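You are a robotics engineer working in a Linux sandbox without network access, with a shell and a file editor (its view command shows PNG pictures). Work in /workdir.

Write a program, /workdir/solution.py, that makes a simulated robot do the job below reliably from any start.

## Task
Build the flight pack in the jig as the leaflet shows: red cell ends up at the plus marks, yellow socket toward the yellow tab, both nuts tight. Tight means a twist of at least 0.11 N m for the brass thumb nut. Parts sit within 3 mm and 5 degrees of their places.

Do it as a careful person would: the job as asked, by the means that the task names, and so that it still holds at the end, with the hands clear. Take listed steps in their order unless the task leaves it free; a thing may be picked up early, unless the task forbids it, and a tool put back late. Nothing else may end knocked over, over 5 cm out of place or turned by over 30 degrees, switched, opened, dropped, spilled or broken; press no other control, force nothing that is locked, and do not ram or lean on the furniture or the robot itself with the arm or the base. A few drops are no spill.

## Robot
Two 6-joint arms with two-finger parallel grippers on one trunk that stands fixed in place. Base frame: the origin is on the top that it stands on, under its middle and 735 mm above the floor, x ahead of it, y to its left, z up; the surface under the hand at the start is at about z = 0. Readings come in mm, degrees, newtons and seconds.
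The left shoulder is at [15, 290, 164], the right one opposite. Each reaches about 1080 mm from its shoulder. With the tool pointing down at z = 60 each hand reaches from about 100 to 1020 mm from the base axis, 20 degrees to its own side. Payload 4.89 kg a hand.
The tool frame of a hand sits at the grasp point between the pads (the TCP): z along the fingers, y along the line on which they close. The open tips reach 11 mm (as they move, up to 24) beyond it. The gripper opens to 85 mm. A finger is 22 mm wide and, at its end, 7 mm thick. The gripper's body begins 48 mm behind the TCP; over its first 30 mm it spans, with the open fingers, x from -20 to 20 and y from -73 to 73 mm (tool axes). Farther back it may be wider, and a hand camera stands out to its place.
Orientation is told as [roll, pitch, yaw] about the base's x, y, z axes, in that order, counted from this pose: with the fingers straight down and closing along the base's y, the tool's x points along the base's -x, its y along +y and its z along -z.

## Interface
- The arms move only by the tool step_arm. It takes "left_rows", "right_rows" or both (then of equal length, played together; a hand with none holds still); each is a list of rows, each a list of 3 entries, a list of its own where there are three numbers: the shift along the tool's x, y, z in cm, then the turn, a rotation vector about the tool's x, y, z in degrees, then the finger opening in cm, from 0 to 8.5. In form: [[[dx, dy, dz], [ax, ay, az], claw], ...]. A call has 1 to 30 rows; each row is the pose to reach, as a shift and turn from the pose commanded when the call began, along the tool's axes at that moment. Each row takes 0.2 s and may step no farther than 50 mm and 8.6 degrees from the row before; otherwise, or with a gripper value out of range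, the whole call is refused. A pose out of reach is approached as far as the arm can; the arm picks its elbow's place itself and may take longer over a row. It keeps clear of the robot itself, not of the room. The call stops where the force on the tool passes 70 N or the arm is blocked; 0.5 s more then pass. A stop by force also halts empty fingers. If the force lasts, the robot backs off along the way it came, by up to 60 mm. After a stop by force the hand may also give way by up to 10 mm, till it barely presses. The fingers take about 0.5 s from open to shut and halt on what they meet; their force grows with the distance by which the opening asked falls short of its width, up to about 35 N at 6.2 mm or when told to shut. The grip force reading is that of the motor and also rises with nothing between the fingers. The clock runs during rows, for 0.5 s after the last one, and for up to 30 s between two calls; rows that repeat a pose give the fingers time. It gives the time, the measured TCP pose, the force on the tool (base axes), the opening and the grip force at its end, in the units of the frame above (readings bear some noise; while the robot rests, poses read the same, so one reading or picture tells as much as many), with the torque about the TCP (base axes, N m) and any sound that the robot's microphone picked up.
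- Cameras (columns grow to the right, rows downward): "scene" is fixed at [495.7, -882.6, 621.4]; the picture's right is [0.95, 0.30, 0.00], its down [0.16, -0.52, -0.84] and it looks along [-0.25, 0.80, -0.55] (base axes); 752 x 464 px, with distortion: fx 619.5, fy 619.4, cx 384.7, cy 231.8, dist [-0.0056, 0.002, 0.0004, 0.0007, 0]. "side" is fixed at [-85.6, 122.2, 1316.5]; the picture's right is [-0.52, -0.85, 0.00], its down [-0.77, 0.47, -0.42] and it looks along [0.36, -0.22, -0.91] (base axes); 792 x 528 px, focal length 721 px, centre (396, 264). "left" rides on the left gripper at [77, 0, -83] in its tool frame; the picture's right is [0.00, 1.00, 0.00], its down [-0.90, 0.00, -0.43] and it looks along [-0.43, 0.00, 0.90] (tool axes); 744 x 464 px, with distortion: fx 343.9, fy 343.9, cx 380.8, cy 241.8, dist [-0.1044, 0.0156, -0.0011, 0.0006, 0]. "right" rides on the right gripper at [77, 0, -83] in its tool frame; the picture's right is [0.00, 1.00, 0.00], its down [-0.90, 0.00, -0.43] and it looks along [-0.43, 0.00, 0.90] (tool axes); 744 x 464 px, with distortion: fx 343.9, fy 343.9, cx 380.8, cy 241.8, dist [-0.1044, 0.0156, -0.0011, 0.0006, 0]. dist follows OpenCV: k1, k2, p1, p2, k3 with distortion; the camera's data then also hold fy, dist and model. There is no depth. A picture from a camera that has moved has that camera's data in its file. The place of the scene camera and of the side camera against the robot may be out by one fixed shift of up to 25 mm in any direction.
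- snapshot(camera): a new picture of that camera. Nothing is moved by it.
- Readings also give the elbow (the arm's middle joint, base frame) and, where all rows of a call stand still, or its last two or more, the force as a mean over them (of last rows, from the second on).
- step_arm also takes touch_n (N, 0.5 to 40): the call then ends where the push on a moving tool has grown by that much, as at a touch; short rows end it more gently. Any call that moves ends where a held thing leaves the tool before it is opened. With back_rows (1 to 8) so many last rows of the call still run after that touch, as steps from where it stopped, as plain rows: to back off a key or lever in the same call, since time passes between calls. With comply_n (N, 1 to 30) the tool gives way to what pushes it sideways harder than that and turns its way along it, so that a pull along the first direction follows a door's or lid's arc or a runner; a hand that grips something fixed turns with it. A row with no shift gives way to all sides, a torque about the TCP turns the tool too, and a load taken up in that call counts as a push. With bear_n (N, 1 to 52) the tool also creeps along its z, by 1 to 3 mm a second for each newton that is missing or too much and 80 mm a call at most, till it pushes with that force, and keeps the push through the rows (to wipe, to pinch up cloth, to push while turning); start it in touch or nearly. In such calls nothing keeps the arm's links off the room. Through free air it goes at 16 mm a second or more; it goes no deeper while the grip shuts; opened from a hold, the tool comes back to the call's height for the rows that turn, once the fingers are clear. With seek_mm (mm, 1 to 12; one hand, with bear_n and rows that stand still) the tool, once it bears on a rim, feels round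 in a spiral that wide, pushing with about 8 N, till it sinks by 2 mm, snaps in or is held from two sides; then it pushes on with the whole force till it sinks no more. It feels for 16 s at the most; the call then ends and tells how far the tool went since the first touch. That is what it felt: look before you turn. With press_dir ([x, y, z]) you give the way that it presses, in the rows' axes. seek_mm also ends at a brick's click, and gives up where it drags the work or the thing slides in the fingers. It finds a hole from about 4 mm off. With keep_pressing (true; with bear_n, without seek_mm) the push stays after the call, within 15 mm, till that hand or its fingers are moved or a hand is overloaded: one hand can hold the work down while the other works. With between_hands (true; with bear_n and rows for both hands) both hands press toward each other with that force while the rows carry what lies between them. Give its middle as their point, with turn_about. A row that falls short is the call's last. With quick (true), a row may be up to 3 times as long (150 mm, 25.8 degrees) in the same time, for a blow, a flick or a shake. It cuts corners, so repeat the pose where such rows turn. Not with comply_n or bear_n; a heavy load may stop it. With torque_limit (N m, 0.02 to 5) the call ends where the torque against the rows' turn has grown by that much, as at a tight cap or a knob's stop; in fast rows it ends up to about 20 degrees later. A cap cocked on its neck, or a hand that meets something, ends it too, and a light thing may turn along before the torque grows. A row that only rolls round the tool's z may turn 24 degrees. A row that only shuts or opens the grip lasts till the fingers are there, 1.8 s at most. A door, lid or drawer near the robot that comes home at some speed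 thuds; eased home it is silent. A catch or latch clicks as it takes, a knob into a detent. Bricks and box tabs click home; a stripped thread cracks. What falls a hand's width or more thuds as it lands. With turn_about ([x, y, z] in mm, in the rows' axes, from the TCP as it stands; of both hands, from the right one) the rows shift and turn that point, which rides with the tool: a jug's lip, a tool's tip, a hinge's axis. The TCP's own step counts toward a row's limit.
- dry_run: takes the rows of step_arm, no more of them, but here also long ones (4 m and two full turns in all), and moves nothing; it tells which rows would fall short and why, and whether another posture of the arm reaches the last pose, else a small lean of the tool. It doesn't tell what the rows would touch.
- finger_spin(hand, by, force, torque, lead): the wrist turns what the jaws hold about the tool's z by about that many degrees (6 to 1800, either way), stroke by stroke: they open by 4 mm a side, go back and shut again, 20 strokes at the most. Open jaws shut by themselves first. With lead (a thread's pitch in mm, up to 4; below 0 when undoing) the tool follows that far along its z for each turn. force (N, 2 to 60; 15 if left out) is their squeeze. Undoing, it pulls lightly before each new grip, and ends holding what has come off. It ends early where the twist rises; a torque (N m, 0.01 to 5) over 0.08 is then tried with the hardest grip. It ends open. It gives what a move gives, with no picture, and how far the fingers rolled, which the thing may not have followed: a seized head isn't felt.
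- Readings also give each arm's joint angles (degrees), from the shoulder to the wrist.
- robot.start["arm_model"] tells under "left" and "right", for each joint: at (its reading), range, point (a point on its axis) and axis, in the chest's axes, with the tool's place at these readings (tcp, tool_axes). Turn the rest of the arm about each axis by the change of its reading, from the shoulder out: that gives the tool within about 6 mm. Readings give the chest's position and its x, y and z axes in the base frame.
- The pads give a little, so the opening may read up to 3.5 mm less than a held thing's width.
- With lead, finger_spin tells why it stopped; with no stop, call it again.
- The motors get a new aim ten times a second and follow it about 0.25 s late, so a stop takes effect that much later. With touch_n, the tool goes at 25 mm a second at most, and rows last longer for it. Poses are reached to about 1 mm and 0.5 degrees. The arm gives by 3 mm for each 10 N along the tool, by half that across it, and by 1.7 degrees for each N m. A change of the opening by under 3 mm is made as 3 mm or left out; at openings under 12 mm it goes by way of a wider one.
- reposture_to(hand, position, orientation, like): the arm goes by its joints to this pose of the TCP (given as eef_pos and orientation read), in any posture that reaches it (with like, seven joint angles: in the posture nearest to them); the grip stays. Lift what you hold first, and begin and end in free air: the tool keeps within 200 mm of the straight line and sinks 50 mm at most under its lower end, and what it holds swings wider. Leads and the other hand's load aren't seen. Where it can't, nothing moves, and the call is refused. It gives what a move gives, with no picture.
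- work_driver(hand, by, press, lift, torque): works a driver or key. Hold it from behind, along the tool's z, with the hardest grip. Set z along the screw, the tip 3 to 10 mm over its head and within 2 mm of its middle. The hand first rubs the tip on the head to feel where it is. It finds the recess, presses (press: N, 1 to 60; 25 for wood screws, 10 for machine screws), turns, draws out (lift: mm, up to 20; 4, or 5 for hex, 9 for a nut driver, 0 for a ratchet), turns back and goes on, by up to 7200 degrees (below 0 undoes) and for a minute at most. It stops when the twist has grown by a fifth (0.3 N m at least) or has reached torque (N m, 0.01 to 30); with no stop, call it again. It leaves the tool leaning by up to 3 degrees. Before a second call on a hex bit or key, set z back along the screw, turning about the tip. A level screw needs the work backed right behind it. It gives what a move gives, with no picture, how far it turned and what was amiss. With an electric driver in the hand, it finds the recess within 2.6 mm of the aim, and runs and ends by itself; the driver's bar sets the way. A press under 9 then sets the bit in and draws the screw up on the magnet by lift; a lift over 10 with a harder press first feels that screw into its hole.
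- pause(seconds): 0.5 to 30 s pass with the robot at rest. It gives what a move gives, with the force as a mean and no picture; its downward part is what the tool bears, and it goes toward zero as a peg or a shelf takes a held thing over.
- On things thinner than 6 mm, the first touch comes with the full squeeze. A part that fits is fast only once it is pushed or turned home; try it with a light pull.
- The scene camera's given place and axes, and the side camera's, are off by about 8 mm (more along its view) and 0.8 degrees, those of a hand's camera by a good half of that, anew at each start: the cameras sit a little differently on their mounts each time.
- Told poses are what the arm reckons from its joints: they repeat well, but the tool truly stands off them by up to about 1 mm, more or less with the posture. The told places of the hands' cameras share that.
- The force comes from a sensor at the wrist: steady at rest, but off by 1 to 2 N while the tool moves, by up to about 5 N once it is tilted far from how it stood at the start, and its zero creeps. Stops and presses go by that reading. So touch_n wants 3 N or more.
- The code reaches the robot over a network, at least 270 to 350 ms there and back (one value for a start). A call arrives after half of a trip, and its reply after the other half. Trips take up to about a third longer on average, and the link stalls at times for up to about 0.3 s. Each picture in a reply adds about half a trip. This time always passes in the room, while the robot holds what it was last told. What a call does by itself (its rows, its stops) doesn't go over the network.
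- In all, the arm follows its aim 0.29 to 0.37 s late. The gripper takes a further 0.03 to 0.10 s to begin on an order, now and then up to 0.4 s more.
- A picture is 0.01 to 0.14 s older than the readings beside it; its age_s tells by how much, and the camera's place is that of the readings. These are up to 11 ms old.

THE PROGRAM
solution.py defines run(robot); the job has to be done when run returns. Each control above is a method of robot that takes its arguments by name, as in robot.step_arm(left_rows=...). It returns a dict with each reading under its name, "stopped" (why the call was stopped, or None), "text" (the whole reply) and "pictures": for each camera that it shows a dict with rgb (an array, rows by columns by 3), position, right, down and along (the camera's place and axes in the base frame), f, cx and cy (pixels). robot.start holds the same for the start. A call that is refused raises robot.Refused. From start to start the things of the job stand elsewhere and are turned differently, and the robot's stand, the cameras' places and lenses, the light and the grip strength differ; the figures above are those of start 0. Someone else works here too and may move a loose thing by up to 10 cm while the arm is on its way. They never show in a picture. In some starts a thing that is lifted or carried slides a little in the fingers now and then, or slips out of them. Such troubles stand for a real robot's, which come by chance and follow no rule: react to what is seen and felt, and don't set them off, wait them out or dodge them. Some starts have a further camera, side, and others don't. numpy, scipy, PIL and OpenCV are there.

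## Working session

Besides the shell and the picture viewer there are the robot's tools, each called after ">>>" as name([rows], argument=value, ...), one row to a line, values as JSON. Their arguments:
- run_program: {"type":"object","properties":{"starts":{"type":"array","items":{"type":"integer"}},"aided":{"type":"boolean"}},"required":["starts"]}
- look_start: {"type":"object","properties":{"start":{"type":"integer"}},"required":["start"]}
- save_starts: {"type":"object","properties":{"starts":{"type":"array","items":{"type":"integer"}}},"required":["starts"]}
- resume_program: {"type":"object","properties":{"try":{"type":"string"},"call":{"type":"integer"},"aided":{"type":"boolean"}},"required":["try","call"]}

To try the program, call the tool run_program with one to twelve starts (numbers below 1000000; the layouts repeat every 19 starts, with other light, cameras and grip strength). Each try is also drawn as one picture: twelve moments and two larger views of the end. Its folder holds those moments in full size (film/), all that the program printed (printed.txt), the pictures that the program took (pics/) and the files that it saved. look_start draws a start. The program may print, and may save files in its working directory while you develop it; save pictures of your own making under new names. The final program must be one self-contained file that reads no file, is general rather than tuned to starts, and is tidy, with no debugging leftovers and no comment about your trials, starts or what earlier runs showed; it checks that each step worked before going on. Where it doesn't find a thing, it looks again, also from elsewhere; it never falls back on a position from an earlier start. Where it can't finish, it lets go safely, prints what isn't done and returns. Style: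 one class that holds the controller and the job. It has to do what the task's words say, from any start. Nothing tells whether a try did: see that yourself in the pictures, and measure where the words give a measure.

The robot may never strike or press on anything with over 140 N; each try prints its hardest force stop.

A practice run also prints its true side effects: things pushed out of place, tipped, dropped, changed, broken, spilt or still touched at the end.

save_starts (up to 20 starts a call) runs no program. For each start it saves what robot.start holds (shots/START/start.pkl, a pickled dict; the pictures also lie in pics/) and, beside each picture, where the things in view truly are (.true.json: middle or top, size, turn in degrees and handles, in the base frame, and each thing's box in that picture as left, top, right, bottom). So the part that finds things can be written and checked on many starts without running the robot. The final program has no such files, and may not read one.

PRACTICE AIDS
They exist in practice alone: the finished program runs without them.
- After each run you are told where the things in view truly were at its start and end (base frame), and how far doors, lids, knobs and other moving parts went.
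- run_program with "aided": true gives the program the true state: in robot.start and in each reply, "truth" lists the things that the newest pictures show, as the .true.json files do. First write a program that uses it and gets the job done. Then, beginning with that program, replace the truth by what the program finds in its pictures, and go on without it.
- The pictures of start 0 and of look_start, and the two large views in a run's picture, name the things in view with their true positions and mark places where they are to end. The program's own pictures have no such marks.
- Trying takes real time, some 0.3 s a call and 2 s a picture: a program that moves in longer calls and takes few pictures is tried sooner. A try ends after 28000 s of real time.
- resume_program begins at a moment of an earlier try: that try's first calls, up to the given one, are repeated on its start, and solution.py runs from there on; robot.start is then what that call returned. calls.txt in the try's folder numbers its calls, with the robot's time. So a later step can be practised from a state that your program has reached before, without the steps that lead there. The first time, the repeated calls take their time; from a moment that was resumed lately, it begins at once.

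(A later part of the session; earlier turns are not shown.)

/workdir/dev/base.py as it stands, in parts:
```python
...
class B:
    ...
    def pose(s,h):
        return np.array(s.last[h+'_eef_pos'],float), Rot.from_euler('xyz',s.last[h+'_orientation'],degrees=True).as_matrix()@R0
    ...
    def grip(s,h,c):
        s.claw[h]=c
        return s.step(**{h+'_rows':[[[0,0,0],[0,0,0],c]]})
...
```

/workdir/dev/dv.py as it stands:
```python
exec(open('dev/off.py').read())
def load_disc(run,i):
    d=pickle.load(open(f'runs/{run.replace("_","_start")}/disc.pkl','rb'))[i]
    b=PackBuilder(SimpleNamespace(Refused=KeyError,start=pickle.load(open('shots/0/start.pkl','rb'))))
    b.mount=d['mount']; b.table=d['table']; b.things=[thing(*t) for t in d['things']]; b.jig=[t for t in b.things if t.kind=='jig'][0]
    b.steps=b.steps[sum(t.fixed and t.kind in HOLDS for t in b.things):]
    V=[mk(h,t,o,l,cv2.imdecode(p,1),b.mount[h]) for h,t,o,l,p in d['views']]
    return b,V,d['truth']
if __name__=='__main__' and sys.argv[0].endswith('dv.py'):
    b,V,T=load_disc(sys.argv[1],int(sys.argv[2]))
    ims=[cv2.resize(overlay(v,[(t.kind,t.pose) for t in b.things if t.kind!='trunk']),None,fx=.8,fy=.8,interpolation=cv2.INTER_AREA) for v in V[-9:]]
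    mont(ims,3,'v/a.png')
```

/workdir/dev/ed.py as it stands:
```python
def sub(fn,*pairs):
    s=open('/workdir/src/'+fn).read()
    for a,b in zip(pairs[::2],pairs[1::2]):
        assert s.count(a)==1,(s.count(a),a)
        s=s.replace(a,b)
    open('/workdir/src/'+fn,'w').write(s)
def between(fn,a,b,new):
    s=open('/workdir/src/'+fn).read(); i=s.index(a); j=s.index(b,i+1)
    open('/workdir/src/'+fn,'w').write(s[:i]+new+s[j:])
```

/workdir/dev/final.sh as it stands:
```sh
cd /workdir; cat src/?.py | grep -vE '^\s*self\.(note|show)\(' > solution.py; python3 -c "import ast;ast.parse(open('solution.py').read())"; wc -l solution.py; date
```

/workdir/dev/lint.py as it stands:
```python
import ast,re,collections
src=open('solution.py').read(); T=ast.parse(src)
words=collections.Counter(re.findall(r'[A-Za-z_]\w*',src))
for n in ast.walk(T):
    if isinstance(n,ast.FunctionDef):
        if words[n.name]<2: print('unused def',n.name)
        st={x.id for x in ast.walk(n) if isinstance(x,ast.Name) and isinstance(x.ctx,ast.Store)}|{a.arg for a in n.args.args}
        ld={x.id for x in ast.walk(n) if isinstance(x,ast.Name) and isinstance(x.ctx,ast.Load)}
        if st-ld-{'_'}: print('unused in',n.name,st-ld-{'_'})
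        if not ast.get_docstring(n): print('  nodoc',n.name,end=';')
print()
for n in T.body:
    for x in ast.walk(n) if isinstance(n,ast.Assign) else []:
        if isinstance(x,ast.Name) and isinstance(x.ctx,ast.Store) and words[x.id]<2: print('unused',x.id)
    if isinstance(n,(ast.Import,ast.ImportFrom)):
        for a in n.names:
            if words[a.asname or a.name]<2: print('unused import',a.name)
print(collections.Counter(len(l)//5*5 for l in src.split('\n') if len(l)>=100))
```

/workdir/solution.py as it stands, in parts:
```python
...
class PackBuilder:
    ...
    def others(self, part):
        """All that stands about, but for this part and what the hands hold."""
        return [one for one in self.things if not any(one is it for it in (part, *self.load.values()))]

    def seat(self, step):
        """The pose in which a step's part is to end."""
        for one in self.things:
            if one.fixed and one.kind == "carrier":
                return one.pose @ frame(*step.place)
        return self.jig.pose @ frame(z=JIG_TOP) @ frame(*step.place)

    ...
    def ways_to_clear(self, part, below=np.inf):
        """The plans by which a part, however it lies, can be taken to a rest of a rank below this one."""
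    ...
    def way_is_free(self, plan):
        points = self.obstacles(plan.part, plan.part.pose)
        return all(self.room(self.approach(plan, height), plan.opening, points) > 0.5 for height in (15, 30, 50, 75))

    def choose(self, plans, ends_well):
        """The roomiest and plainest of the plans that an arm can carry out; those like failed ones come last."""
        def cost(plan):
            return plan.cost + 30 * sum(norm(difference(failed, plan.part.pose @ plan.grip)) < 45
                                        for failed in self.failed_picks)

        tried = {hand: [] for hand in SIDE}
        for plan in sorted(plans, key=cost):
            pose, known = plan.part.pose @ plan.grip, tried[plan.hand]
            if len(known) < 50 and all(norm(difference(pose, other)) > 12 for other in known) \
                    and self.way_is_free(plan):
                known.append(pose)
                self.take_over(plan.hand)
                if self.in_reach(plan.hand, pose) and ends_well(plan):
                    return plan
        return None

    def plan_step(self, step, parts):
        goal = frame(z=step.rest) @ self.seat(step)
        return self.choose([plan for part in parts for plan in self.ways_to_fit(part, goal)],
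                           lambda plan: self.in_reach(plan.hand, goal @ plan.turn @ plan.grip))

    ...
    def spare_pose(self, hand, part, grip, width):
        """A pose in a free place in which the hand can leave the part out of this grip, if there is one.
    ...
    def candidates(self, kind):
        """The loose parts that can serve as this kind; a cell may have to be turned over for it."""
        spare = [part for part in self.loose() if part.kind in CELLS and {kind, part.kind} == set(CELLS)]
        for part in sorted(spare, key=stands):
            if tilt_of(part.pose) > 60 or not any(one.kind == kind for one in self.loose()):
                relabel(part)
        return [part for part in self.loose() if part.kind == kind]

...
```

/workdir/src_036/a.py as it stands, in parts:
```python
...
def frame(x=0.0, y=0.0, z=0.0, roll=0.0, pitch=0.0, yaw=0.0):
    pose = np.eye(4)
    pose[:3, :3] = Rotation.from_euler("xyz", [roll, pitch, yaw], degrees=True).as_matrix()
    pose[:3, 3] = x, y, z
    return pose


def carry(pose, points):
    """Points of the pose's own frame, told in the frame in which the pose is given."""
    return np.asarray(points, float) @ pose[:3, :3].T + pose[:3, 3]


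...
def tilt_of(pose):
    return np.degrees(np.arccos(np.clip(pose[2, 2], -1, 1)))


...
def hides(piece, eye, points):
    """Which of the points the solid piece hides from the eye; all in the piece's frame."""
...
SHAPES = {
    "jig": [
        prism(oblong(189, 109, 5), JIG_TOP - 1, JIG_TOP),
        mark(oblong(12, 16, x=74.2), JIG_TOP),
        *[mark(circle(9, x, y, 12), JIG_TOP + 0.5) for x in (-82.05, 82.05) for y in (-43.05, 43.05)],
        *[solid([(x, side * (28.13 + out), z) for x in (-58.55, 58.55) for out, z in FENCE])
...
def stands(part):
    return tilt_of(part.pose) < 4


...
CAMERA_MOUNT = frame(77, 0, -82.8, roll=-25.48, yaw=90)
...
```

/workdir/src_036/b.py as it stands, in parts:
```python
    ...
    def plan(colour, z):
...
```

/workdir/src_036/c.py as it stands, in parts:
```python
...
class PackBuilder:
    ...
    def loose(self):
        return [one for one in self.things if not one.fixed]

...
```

```bash
cd /workdir; cat > /tmp/e.py <<'EOF'
exec(open('dev/ed.py').read())
sub('e.py','''    def choose(self, plans, ends_well):
''','''    def stays_in_sight(self, plan):
        """Whether the hand's camera still sees some of the part from the plan's grip."""
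        eye, points = carry(plan.part.pose @ plan.grip, CAMERA_MOUNT[:3, 3]), self.points([plan.part])[::5]
        hidden = [hides(piece, carry(inv(one.pose), eye), carry(inv(one.pose), points))
                  for one in self.others(plan.part) for piece in SHAPES[one.kind] if piece.planes is not None]
        return np.any(hidden, axis=0).mean() < 0.95

    def choose(self, plans, ends_well):
''','''                    and self.way_is_free(plan):
                known.append(pose)''','''                    and self.way_is_free(plan) and self.stays_in_sight(plan):
                known.append(pose)''')
EOF
python3 /tmp/e.py; cat > dev/t17.py <<'EOF'
exec(open('dev/dv.py').read())
b,V,T=load_disc('036_3003',6); part=b.loose()[0]; step=b.steps[0]
b.in_reach=lambda *a: True; b.take_over=lambda h: None
for dx,spin in product((0,.7,1.5),(0,4,8,11)):
    part.pose=frame(261.3+dx,-87.8,yaw=spin); t=time.time()
    p=b.plan_step(step,[part]); how='fit'
    if not p: how='clear'; p=b.choose(b.ways_to_clear(part),lambda plan:b.spare_pose(plan.hand,plan.part,plan.grip,plan.width) is not None)
    print(dx,spin,how,p and (p.hand,round(p.cost),'cam',carry(part.pose@p.grip,CAMERA_MOUNT[:3,3]).round(),'tilt',round(180-tilt_of(p.grip)),p.opening),round(time.time()-t,1))
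# all other steps, from first surveys: does the filter change the choice?
for run in ('036_3001','036_3002','036_3004','036_3007','036_3008'):
    b,V,T=load_disc(run,0); b.in_reach=lambda *a: True; b.take_over=lambda h: None; out=[]
    for step in list(b.steps):
        parts=[q for q in b.candidates(step.kind) if stands(q)]
        p=b.plan_step(step,parts); b.stays_in_sight=lambda p: True; q=b.plan_step(step,parts); del b.stays_in_sight
        out.append('none' if not q else 'same' if p and np.allclose(p.grip,q.grip) and p.part is q.part else 'DIFF')
        part=(q.part if q else b.candidates(step.kind)[0]); part.pose=frame(z=step.rest)@b.seat(step)
        out[-1]+='' if b.plan_step(step,[part]) else '(no seat plan)'
        part.pose=b.seat(step); part.fixed=True
    print(run,out,flush=True)
EOF
timeout 560 python3 dev/t17.py
```

```text
0 0 fit ('right', 25, 'cam', array([184., -88., 116.]), 'tilt', 0, 25.0) 2.2
0 4 fit ('right', 32, 'cam', array([184., -93., 116.]), 'tilt', 0, 25.0) 1.9
0 8 clear ('right', 39, 'cam', array([ 161., -102.,   93.]), 'tilt', 15, 33.0) 7.8
0 11 clear ('right', 41, 'cam', array([ 162., -107.,   93.]), 'tilt', 15, 33.0) 7.6
0.7 0 fit ('right', 28, 'cam', array([185., -88., 116.]), 'tilt', 0, 25.0) 1.3
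0.7 4 clear ('right', 37, 'cam', array([161., -95.,  93.]), 'tilt', 15, 33.0) 7.8
0.7 8 clear ('right', 40, 'cam', array([ 162., -102.,   93.]), 'tilt', 15, 33.0) 8.9
0.7 11 clear ('right', 43, 'cam', array([ 163., -107.,   93.]), 'tilt', 15, 33.0) 9.0
1.5 0 fit ('right', 34, 'cam', array([186., -88., 116.]), 'tilt', 0, 25.0) 1.3
1.5 4 clear ('right', 39, 'cam', array([162., -95.,  93.]), 'tilt', 15, 33.0) 7.4
1.5 8 clear ('right', 42, 'cam', array([ 163., -102.,   93.]), 'tilt', 15, 33.0) 7.8
1.5 11 clear ('right', 46, 'cam', array([ 163., -107.,   93.]), 'tilt', 15, 33.0) 7.8
036_3001 ['same', 'same', 'same', 'same', 'same', 'same', 'same', 'same', 'same', 'same', 'same']
036_3002 ['same', 'same', 'same', 'same', 'same', 'same', 'same', 'same', 'same', 'same', 'same']
036_3004 ['same', 'same', 'same', 'same', 'same', 'same', 'same', 'same', 'same', 'same', 'same']
036_3007 ['same', 'same', 'same', 'same', 'same', 'same', 'same', 'same', 'same', 'same', 'none']
036_3008 ['same', 'same', 'same', 'same', 'same', 'same', 'same', 'same', 'same', 'same', 'same']
```

```bash
cd /workdir; sh dev/final.sh; python3 dev/lint.py | tail -1; awk 'length>120' solution.py | wc -l; grep -nE "open\(|pickle|truth|note\(|show\(|TODO|debug" solution.py; python3 -c "import solution"; cp solution.py final_v2.py; diff final_v1.py final_v2.py
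```

```text
1613 solution.py
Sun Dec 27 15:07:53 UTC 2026
Counter({100: 53, 105: 38, 110: 20, 115: 3})
0
1217a1218,1224
>     def stays_in_sight(self, plan):
>         """Whether the hand's camera still sees some of the part from the plan's grip."""
>         eye, points = carry(plan.part.pose @ plan.grip, CAMERA_MOUNT[:3, 3]), self.points([plan.part])[::5]
>         hidden = [hides(piece, carry(inv(one.pose), eye), carry(inv(one.pose), points))
>                   for one in self.others(plan.part) for piece in SHAPES[one.kind] if piece.planes is not None]
>         return np.any(hidden, axis=0).mean() < 0.95
> 
1228c1235
<                     and self.way_is_free(plan):
---
>                     and self.way_is_free(plan) and self.stays_in_sight(plan):
```

>>> run_program(starts=[4028,4029,4030,4031,4032,4033,4034,4035,4036,4037])

```text
start 4028: the program ran to its end; ended at 946 s after 316 calls; force stops 0; side effects: none; picture: runs/041_start4028/film.png
truly, at the start (base frame, mm): black cell carrier middle [288.0, -265.0, 49.0], turned 127.0 degrees; green contact board middle [149.0, -167.0, 8.0], turned 29.0 degrees; orange pack cover middle [431.0, -348.0, 38.0], turned -137.0 degrees; green lithium cell middle [151.0, 109.0, 35.0], turned 49.0 degrees; green lithium cell middle [290.0, 135.0, 40.0], turned -40.0 degrees; green lithium cell middle [344.0, 160.0, 40.0], turned 89.0 degrees; green lithium cell middle [290.0, 83.0, 40.0], turned 60.0 degrees; green lithium cell middle [419.0, 198.0, 35.0], turned -68.0 degrees; green lithium cell middle [350.0, 83.0, 40.0], turned 160.0 degrees; brass thumb nut middle [91.0, -58.0, 9.0], turned -19.0 degrees; brass thumb nut middle [204.0, -83.0, 9.0], turned 125.0 degrees; leaflet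 middle [623.0, -3.0, 133.0], turned -82.0 degrees; blue cell stand middle [320.0, 135.0, 12.0], turned -90.0 degrees
truly, at the end (base frame, mm): black cell carrier middle [330.0, -105.0, 61.0], turned -90.0 degrees; green contact board middle [330.0, -100.0, 95.0], turned -90.0 degrees; orange pack cover middle [330.0, -100.0, 61.0], turned -90.0 degrees; green lithium cell middle [342.0, -100.0, 52.0], turned 49.0 degrees; green lithium cell middle [342.0, -77.0, 52.0], turned -57.0 degrees; green lithium cell middle [319.0, -76.0, 52.0], turned 31.0 degrees; green lithium cell middle [318.0, -100.0, 52.0], turned 75.0 degrees; green lithium cell middle [319.0, -123.0, 52.0], turned -153.0 degrees; green lithium cell middle [342.0, -123.0, 52.0], turned 163.0 degrees; brass thumb nut middle [330.0, -143.0, 108.0], turned -111.0 degrees; brass thumb nut middle [330.0, -56.0, 108.0], turned 91.0 degrees
The pack is built and both nuts are tight.

start 4029: the program ran to its end; ended at 1099 s after 382 calls; force stops 0; side effects: none; picture: runs/041_start4029/film.png
truly, at the start (base frame, mm): black cell carrier middle [137.0, -144.0, 49.0], turned -170.0 degrees; green contact board middle [455.0, -191.0, 8.0], turned 135.0 degrees; orange pack cover middle [390.0, -352.0, 38.0], turned 61.0 degrees; green lithium cell middle [348.0, 289.0, 35.0], turned 43.0 degrees; green lithium cell middle [255.0, 123.0, 40.0], turned -42.0 degrees; green lithium cell middle [470.0, 106.0, 35.0], turned -76.0 degrees; green lithium cell middle [253.0, 71.0, 40.0], turned 58.0 degrees; green lithium cell middle [324.0, 231.0, 10.0], turned 177.0 degrees; green lithium cell middle [313.0, 69.0, 40.0], turned 158.0 degrees; brass thumb nut middle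 [261.0, -88.0, 9.0], turned -151.0 degrees; brass thumb nut middle [189.0, -36.0, 9.0], turned -123.0 degrees; leaflet middle [639.0, -102.0, 133.0], turned -94.0 degrees; blue cell stand middle [285.0, 122.0, 12.0], turned -92.0 degrees
truly, at the end (base frame, mm): black cell carrier middle [330.0, -106.0, 61.0], turned -91.0 degrees; green contact board middle [330.0, -100.0, 95.0], turned -91.0 degrees; orange pack cover middle [330.0, -100.0, 61.0], turned -91.0 degrees; green lithium cell middle [341.0, -100.0, 52.0], turned 1.0 degrees; green lithium cell middle [341.0, -77.0, 52.0], turned -47.0 degrees; green lithium cell middle [318.0, -77.0, 52.0], turned -131.0 degrees; green lithium cell middle [318.0, -100.0, 52.0], turned 69.0 degrees; green lithium cell middle [318.0, -124.0, 52.0], turned -170.0 degrees; green lithium cell middle [341.0, -123.0, 52.0], turned 146.0 degrees; brass thumb nut middle [330.0, -144.0, 108.0], turned -125.0 degrees; brass thumb nut middle [330.0, -57.0, 108.0], turned -177.0 degrees
The pack is built and both nuts are tight.

start 4030: the program ran to its end; ended at 976 s after 330 calls; force stops 0; side effects: none; picture: runs/041_start4030/film.png
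truly, at the start (base frame, mm): black cell carrier middle [253.0, -117.0, 49.0], turned 7.0 degrees; green contact board middle [227.0, -223.0, 8.0], turned 70.0 degrees; orange pack cover middle [548.0, -292.0, 38.0], turned 173.0 degrees; green lithium cell middle [221.0, 408.0, 35.0], turned 132.0 degrees; green lithium cell middle [217.0, 292.0, 40.0], turned -50.0 degrees; green lithium cell middle [276.0, 281.0, 40.0], turned 0.0 degrees; green lithium cell middle [207.0, 241.0, 40.0], turned 50.0 degrees; green lithium cell middle [473.0, 413.0, 35.0], turned -58.0 degrees; green lithium cell middle [266.0, 230.0, 40.0], turned 150.0 degrees; brass thumb nut middle [276.0, 36.0, 9.0], turned 171.0 degrees; brass thumb nut middle [320.0, -49.0, 9.0], turned 70.0 degrees; leaflet middle [609.0, 157.0, 133.0], turned -87.0 degrees; blue cell stand middle [246.0, 286.0, 12.0], turned -100.0 degrees
truly, at the end (base frame, mm): black cell carrier middle [380.0, 44.0, 61.0], turned -91.0 degrees; green contact board middle [380.0, 50.0, 95.0], turned -90.0 degrees; orange pack cover middle [380.0, 49.0, 61.0], turned -91.0 degrees; green lithium cell middle [368.0, 27.0, 52.0], turned 141.0 degrees; green lithium cell middle [368.0, 50.0, 52.0], turned -154.0 degrees; green lithium cell middle [391.0, 50.0, 52.0], turned -55.0 degrees; green lithium cell middle [392.0, 27.0, 52.0], turned -49.0 degrees; green lithium cell middle [369.0, 73.0, 52.0], turned -152.0 degrees; green lithium cell middle [392.0, 73.0, 52.0], turned 139.0 degrees; brass thumb nut middle [380.0, 93.0, 108.0], turned 167.0 degrees; brass thumb nut middle [380.0, 6.0, 108.0], turned 42.0 degrees
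The pack is built and both nuts are tight.

start 4031: the program ran to its end; ended at 1327 s after 478 calls; force stops 0; side effects: none; picture: runs/041_start4031/film.png
truly, at the start (base frame, mm): black cell carrier middle [227.0, -222.0, 49.0], turned -61.0 degrees; green contact board middle [426.0, -455.0, 8.0], turned -142.0 degrees; orange pack cover middle [358.0, -276.0, 38.0], turned 22.0 degrees; green lithium cell middle [174.0, 155.0, 35.0], turned 172.0 degrees; green lithium cell middle [304.0, 101.0, 40.0], turned -62.0 degrees; green lithium cell middle [360.0, 79.0, 40.0], turned -12.0 degrees; green lithium cell middle [285.0, 53.0, 40.0], turned 38.0 degrees; green lithium cell middle [544.0, 119.0, 35.0], turned 135.0 degrees; green lithium cell middle [340.0, 30.0, 40.0], turned 138.0 degrees; brass thumb nut middle [214.0, -26.0, 9.0], turned 3.0 degrees; brass thumb nut middle [164.0, 15.0, 9.0], turned -101.0 degrees; leaflet middle [628.0, -153.0, 133.0], turned -92.0 degrees; blue cell stand middle [332.0, 90.0, 12.0], turned -112.0 degrees
truly, at the end (base frame, mm): black cell carrier middle [330.0, -105.0, 61.0], turned -91.0 degrees; green contact board middle [330.0, -100.0, 95.0], turned -90.0 degrees; orange pack cover middle [330.0, -100.0, 61.0], turned -90.0 degrees; green lithium cell middle [318.0, -123.0, 52.0], turned -142.0 degrees; green lithium cell middle [342.0, -76.0, 52.0], turned -64.0 degrees; green lithium cell middle [341.0, -100.0, 52.0], turned -11.0 degrees; green lithium cell middle [319.0, -100.0, 52.0], turned 56.0 degrees; green lithium cell middle [318.0, -76.0, 52.0], turned 80.0 degrees; green lithium cell middle [342.0, -123.0, 52.0], turned 133.0 degrees; brass thumb nut middle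 [330.0, -56.0, 108.0], turned -62.0 degrees; brass thumb nut middle [330.0, -143.0, 108.0], turned -151.0 degrees
While fitting the red-up cell: the red-up cell has slipped out of the fingers.
While fitting the red-down cell: the red-down cell does not show in its seat.
The pack is built and both nuts are tight.

start 4032: the program ran to its end; ended at 947 s after 334 calls; force stops 0; side effects: none; picture: runs/041_start4032/film.png
truly, at the start (base frame, mm): black cell carrier middle [108.0, -136.0, 49.0], turned -88.0 degrees; green contact board middle [292.0, -225.0, 8.0], turned 132.0 degrees; orange pack cover middle [469.0, -186.0, 38.0], turned 135.0 degrees; green lithium cell middle [426.0, 334.0, 35.0], turned 106.0 degrees; green lithium cell middle [270.0, 183.0, 40.0], turned -25.0 degrees; green lithium cell middle [524.0, 139.0, 35.0], turned -49.0 degrees; green lithium cell middle [284.0, 133.0, 40.0], turned 75.0 degrees; green lithium cell middle [403.0, 239.0, 35.0], turned -155.0 degrees; green lithium cell middle [342.0, 148.0, 40.0], turned 175.0 degrees; brass thumb nut middle [215.0, 38.0, 9.0], turned 98.0 degrees; brass thumb nut middle [247.0, -107.0, 9.0], turned -56.0 degrees; leaflet middle [675.0, -12.0, 133.0], turned -88.0 degrees; blue cell stand middle [299.0, 191.0, 12.0], turned -75.0 degrees
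truly, at the end (base frame, mm): black cell carrier middle [380.0, -56.0, 61.0], turned -91.0 degrees; green contact board middle [380.0, -50.0, 95.0], turned -91.0 degrees; orange pack cover middle [380.0, -50.0, 61.0], turned -91.0 degrees; green lithium cell middle [391.0, -51.0, 52.0], turned 51.0 degrees; green lithium cell middle [392.0, -27.0, 52.0], turned -53.0 degrees; green lithium cell middle [368.0, -74.0, 52.0], turned -142.0 degrees; green lithium cell middle [368.0, -51.0, 52.0], turned 67.0 degrees; green lithium cell middle [368.0, -27.0, 52.0], turned 137.0 degrees; green lithium cell middle [391.0, -74.0, 52.0], turned 126.0 degrees; brass thumb nut middle [380.0, -94.0, 108.0], turned 45.0 degrees; brass thumb nut middle [380.0, -7.0, 108.0], turned -77.0 degrees
The pack is built and both nuts are tight.

start 4033: the program ran to its end; ended at 1073 s after 382 calls; force stops 0; side effects: none; picture: runs/041_start4033/film.png
truly, at the start (base frame, mm): black cell carrier middle [123.0, -185.0, 49.0], turned -167.0 degrees; green contact board middle [433.0, -153.0, 8.0], turned -17.0 degrees; orange pack cover middle [282.0, -183.0, 38.0], turned -89.0 degrees; green lithium cell middle [233.0, 299.0, 40.0], turned -38.0 degrees; green lithium cell middle [478.0, 361.0, 35.0], turned 130.0 degrees; green lithium cell middle [235.0, 247.0, 40.0], turned 62.0 degrees; green lithium cell middle [360.0, 359.0, 35.0], turned -48.0 degrees; green lithium cell middle [295.0, 249.0, 40.0], turned 162.0 degrees; brass thumb nut middle [195.0, 107.0, 9.0], turned -155.0 degrees; brass thumb nut middle [315.0, 61.0, 9.0], turned -136.0 degrees; leaflet middle [650.0, 4.0, 133.0], turned -79.0 degrees
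truly, at the end (base frame, mm): black cell carrier middle [380.0, 44.0, 61.0], turned -91.0 degrees; green contact board middle [380.0, 50.0, 95.0], turned -91.0 degrees; orange pack cover middle [380.0, 50.0, 61.0], turned -91.0 degrees; green lithium cell middle [392.0, 27.0, 52.0], turned 50.0 degrees; green lithium cell middle [369.0, 73.0, 52.0], turned 50.0 degrees; green lithium cell middle [368.0, 50.0, 52.0], turned 34.0 degrees; green lithium cell middle [391.0, 50.0, 52.0], turned -119.0 degrees; green lithium cell middle [392.0, 73.0, 52.0], turned 138.0 degrees; brass thumb nut middle [380.0, 93.0, 108.0], turned -163.0 degrees; brass thumb nut middle [380.0, 6.0, 108.0], turned 161.0 degrees
While fitting the red-down cell: the red-down cell has slipped out of the fingers.
The pack is built and both nuts are tight.

start 4034: the program ran to its end; ended at 1170 s after 412 calls; force stops 0; side effects: none; picture: runs/041_start4034/film.png
truly, at the start (base frame, mm): black cell carrier middle [105.0, -144.0, 49.0], turned 103.0 degrees; green contact board middle [271.0, -176.0, 8.0], turned 15.0 degrees; orange pack cover middle [376.0, -217.0, 38.0], turned 91.0 degrees; green lithium cell middle [178.0, 165.0, 35.0], turned 165.0 degrees; green lithium cell middle [306.0, 160.0, 40.0], turned -39.0 degrees; green lithium cell middle [502.0, 142.0, 35.0], turned 54.0 degrees; green lithium cell middle [308.0, 108.0, 40.0], turned 61.0 degrees; green lithium cell middle [542.0, 239.0, 35.0], turned -27.0 degrees; green lithium cell middle [368.0, 109.0, 40.0], turned 161.0 degrees; brass thumb nut middle [261.0, 57.0, 9.0], turned 155.0 degrees; brass thumb nut middle [302.0, 6.0, 9.0], turned -111.0 degrees; leaflet middle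 [660.0, -158.0, 133.0], turned -75.0 degrees; blue cell stand middle [336.0, 161.0, 12.0], turned -89.0 degrees
truly, at the end (base frame, mm): black cell carrier middle [380.0, -56.0, 61.0], turned -91.0 degrees; green contact board middle [380.0, -50.0, 95.0], turned -91.0 degrees; orange pack cover middle [380.0, -50.0, 61.0], turned -90.0 degrees; green lithium cell middle [392.0, -50.0, 52.0], turned 161.0 degrees; green lithium cell middle [392.0, -27.0, 52.0], turned -69.0 degrees; green lithium cell middle [368.0, -73.0, 52.0], turned -34.0 degrees; green lithium cell middle [368.0, -50.0, 52.0], turned 44.0 degrees; green lithium cell middle [368.0, -27.0, 52.0], turned -99.0 degrees; green lithium cell middle [391.0, -73.0, 52.0], turned 115.0 degrees; brass thumb nut middle [380.0, -7.0, 108.0], turned 134.0 degrees; brass thumb nut middle [380.0, -94.0, 108.0], turned -150.0 degrees
While fitting the red-down cell: the red-down cell has slipped out of the fingers.
While fitting the nut: the nut is not where it was seen.
The pack is built and both nuts are tight.

start 4035: the program ran to its end; ended at 948 s after 320 calls; force stops 0; side effects: none; picture: runs/041_start4035/film.png
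truly, at the start (base frame, mm): black cell carrier middle [202.0, 81.0, 49.0], turned 126.0 degrees; green contact board middle [371.0, -157.0, 8.0], turned 155.0 degrees; orange pack cover middle [570.0, -240.0, 38.0], turned -62.0 degrees; green lithium cell middle [277.0, 325.0, 40.0], turned -126.0 degrees; green lithium cell middle [247.0, 282.0, 40.0], turned -76.0 degrees; green lithium cell middle [434.0, 179.0, 35.0], turned 72.0 degrees; green lithium cell middle [216.0, 240.0, 40.0], turned 24.0 degrees; green lithium cell middle [493.0, 299.0, 35.0], turned -59.0 degrees; green lithium cell middle [265.0, 205.0, 40.0], turned 124.0 degrees; brass thumb nut middle [386.0, 181.0, 9.0], turned 17.0 degrees; brass thumb nut middle [313.0, 144.0, 9.0], turned 53.0 degrees; leaflet middle [694.0, 132.0, 133.0], turned -85.0 degrees; blue cell stand middle [271.0, 265.0, 12.0], turned -126.0 degrees
truly, at the end (base frame, mm): black cell carrier middle [380.0, 44.0, 61.0], turned -90.0 degrees; green contact board middle [380.0, 50.0, 95.0], turned -90.0 degrees; orange pack cover middle [380.0, 50.0, 61.0], turned -90.0 degrees; green lithium cell middle [368.0, 27.0, 52.0], turned 117.0 degrees; green lithium cell middle [368.0, 50.0, 52.0], turned 175.0 degrees; green lithium cell middle [391.0, 50.0, 52.0], turned 42.0 degrees; green lithium cell middle [392.0, 27.0, 52.0], turned -31.0 degrees; green lithium cell middle [369.0, 73.0, 52.0], turned -130.0 degrees; green lithium cell middle [392.0, 73.0, 52.0], turned 116.0 degrees; brass thumb nut middle [380.0, 6.0, 108.0], turned 23.0 degrees; brass thumb nut middle [380.0, 93.0, 108.0], turned 29.0 degrees
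The pack is built and both nuts are tight.

start 4036: the program ran to its end; ended at 1266 s after 463 calls; force stops 0; side effects: none; picture: runs/041_start4036/film.png
truly, at the start (base frame, mm): black cell carrier middle [225.0, -266.0, 49.0], turned -98.0 degrees; green contact board middle [439.0, -320.0, 8.0], turned -115.0 degrees; orange pack cover middle [518.0, -475.0, 38.0], turned 61.0 degrees; green lithium cell middle [443.0, 193.0, 35.0], turned 155.0 degrees; green lithium cell middle [340.0, 85.0, 40.0], turned -40.0 degrees; green lithium cell middle [506.0, -44.0, 35.0], turned 26.0 degrees; green lithium cell middle [340.0, 33.0, 40.0], turned 60.0 degrees; green lithium cell middle [481.0, 16.0, 35.0], turned -167.0 degrees; green lithium cell middle [400.0, 33.0, 40.0], turned 160.0 degrees; brass thumb nut middle [262.0, -136.0, 9.0], turned 91.0 degrees; brass thumb nut middle [286.0, -97.0, 9.0], turned -91.0 degrees; leaflet middle [718.0, -89.0, 133.0], turned -90.0 degrees; blue cell stand middle [370.0, 85.0, 12.0], turned -90.0 degrees
truly, at the end (base frame, mm): black cell carrier middle [380.0, -156.0, 61.0], turned -91.0 degrees; green contact board middle [380.0, -150.0, 95.0], turned -91.0 degrees; orange pack cover middle [380.0, -150.0, 61.0], turned -91.0 degrees; green lithium cell middle [368.0, -127.0, 52.0], turned 100.0 degrees; green lithium cell middle [392.0, -174.0, 52.0], turned 106.0 degrees; green lithium cell middle [391.0, -150.0, 52.0], turned 42.0 degrees; green lithium cell middle [392.0, -127.0, 52.0], turned -3.0 degrees; green lithium cell middle [368.0, -174.0, 52.0], turned 108.0 degrees; green lithium cell middle [368.0, -150.0, 52.0], turned 154.0 degrees; brass thumb nut middle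 [380.0, -107.0, 108.0], turned 59.0 degrees; brass thumb nut middle [380.0, -194.0, 108.0], turned -129.0 degrees
While fitting the red-up cell: the red-up cell has slipped out of the fingers.
While fitting the red-down cell: the red-down cell has slipped out of the fingers.
The pack is built and both nuts are tight.

start 4037: the program ran to its end; ended at 1210 s after 434 calls; force stops 0; side effects: none; picture: runs/041_start4037/film.png
truly, at the start (base frame, mm): black cell carrier middle [211.0, -86.0, 49.0], turned 125.0 degrees; green contact board middle [382.0, -198.0, 8.0], turned 139.0 degrees; orange pack cover middle [434.0, -356.0, 38.0], turned -33.0 degrees; green lithium cell middle [223.0, 271.0, 40.0], turned 111.0 degrees; green lithium cell middle [164.0, 226.0, 40.0], turned -77.0 degrees; green lithium cell middle [302.0, 221.0, 35.0], turned -76.0 degrees; green lithium cell middle [133.0, 184.0, 40.0], turned 23.0 degrees; green lithium cell middle [282.0, 345.0, 35.0], turned -5.0 degrees; green lithium cell middle [181.0, 148.0, 40.0], turned 123.0 degrees; brass thumb nut middle [146.0, 11.0, 9.0], turned 113.0 degrees; brass thumb nut middle [216.0, 67.0, 9.0], turned -166.0 degrees; leaflet middle [639.0, 6.0, 133.0], turned -89.0 degrees; blue cell stand middle [188.0, 208.0, 12.0], turned -127.0 degrees
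truly, at the end (base frame, mm): black cell carrier middle [330.0, -5.0, 61.0], turned -91.0 degrees; green contact board middle [330.0, 0.0, 95.0], turned -90.0 degrees; orange pack cover middle [330.0, 1.0, 61.0], turned -91.0 degrees; green lithium cell middle [318.0, 23.0, 52.0], turned 37.0 degrees; green lithium cell middle [341.0, -23.0, 52.0], turned 33.0 degrees; green lithium cell middle [342.0, 0.0, 52.0], turned -103.0 degrees; green lithium cell middle [342.0, 23.0, 52.0], turned 17.0 degrees; green lithium cell middle [319.0, -23.0, 52.0], turned -120.0 degrees; green lithium cell middle [319.0, 0.0, 52.0], turned 71.0 degrees; brass thumb nut middle [330.0, -43.0, 108.0], turned 91.0 degrees; brass thumb nut middle [330.0, 44.0, 108.0], turned 177.0 degrees
While fitting the red-down cell: the red-down cell has slipped out of the fingers.
While fitting the red-down cell: the red-down cell is not where it was seen.
The pack is built and both nuts are tight.
```

```bash
cd /workdir; python3 dev/six.py 041_4028:330:-100 041_4029:330:-100 041_4030:380:50 041_4031:330:-100 041_4032:380:-50 041_4033:380:50 041_4034:380:-50 041_4035:380:50 041_4036:380:-150 041_4037:330:0
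```

```text
(no output)
```

View /workdir/v/a.png

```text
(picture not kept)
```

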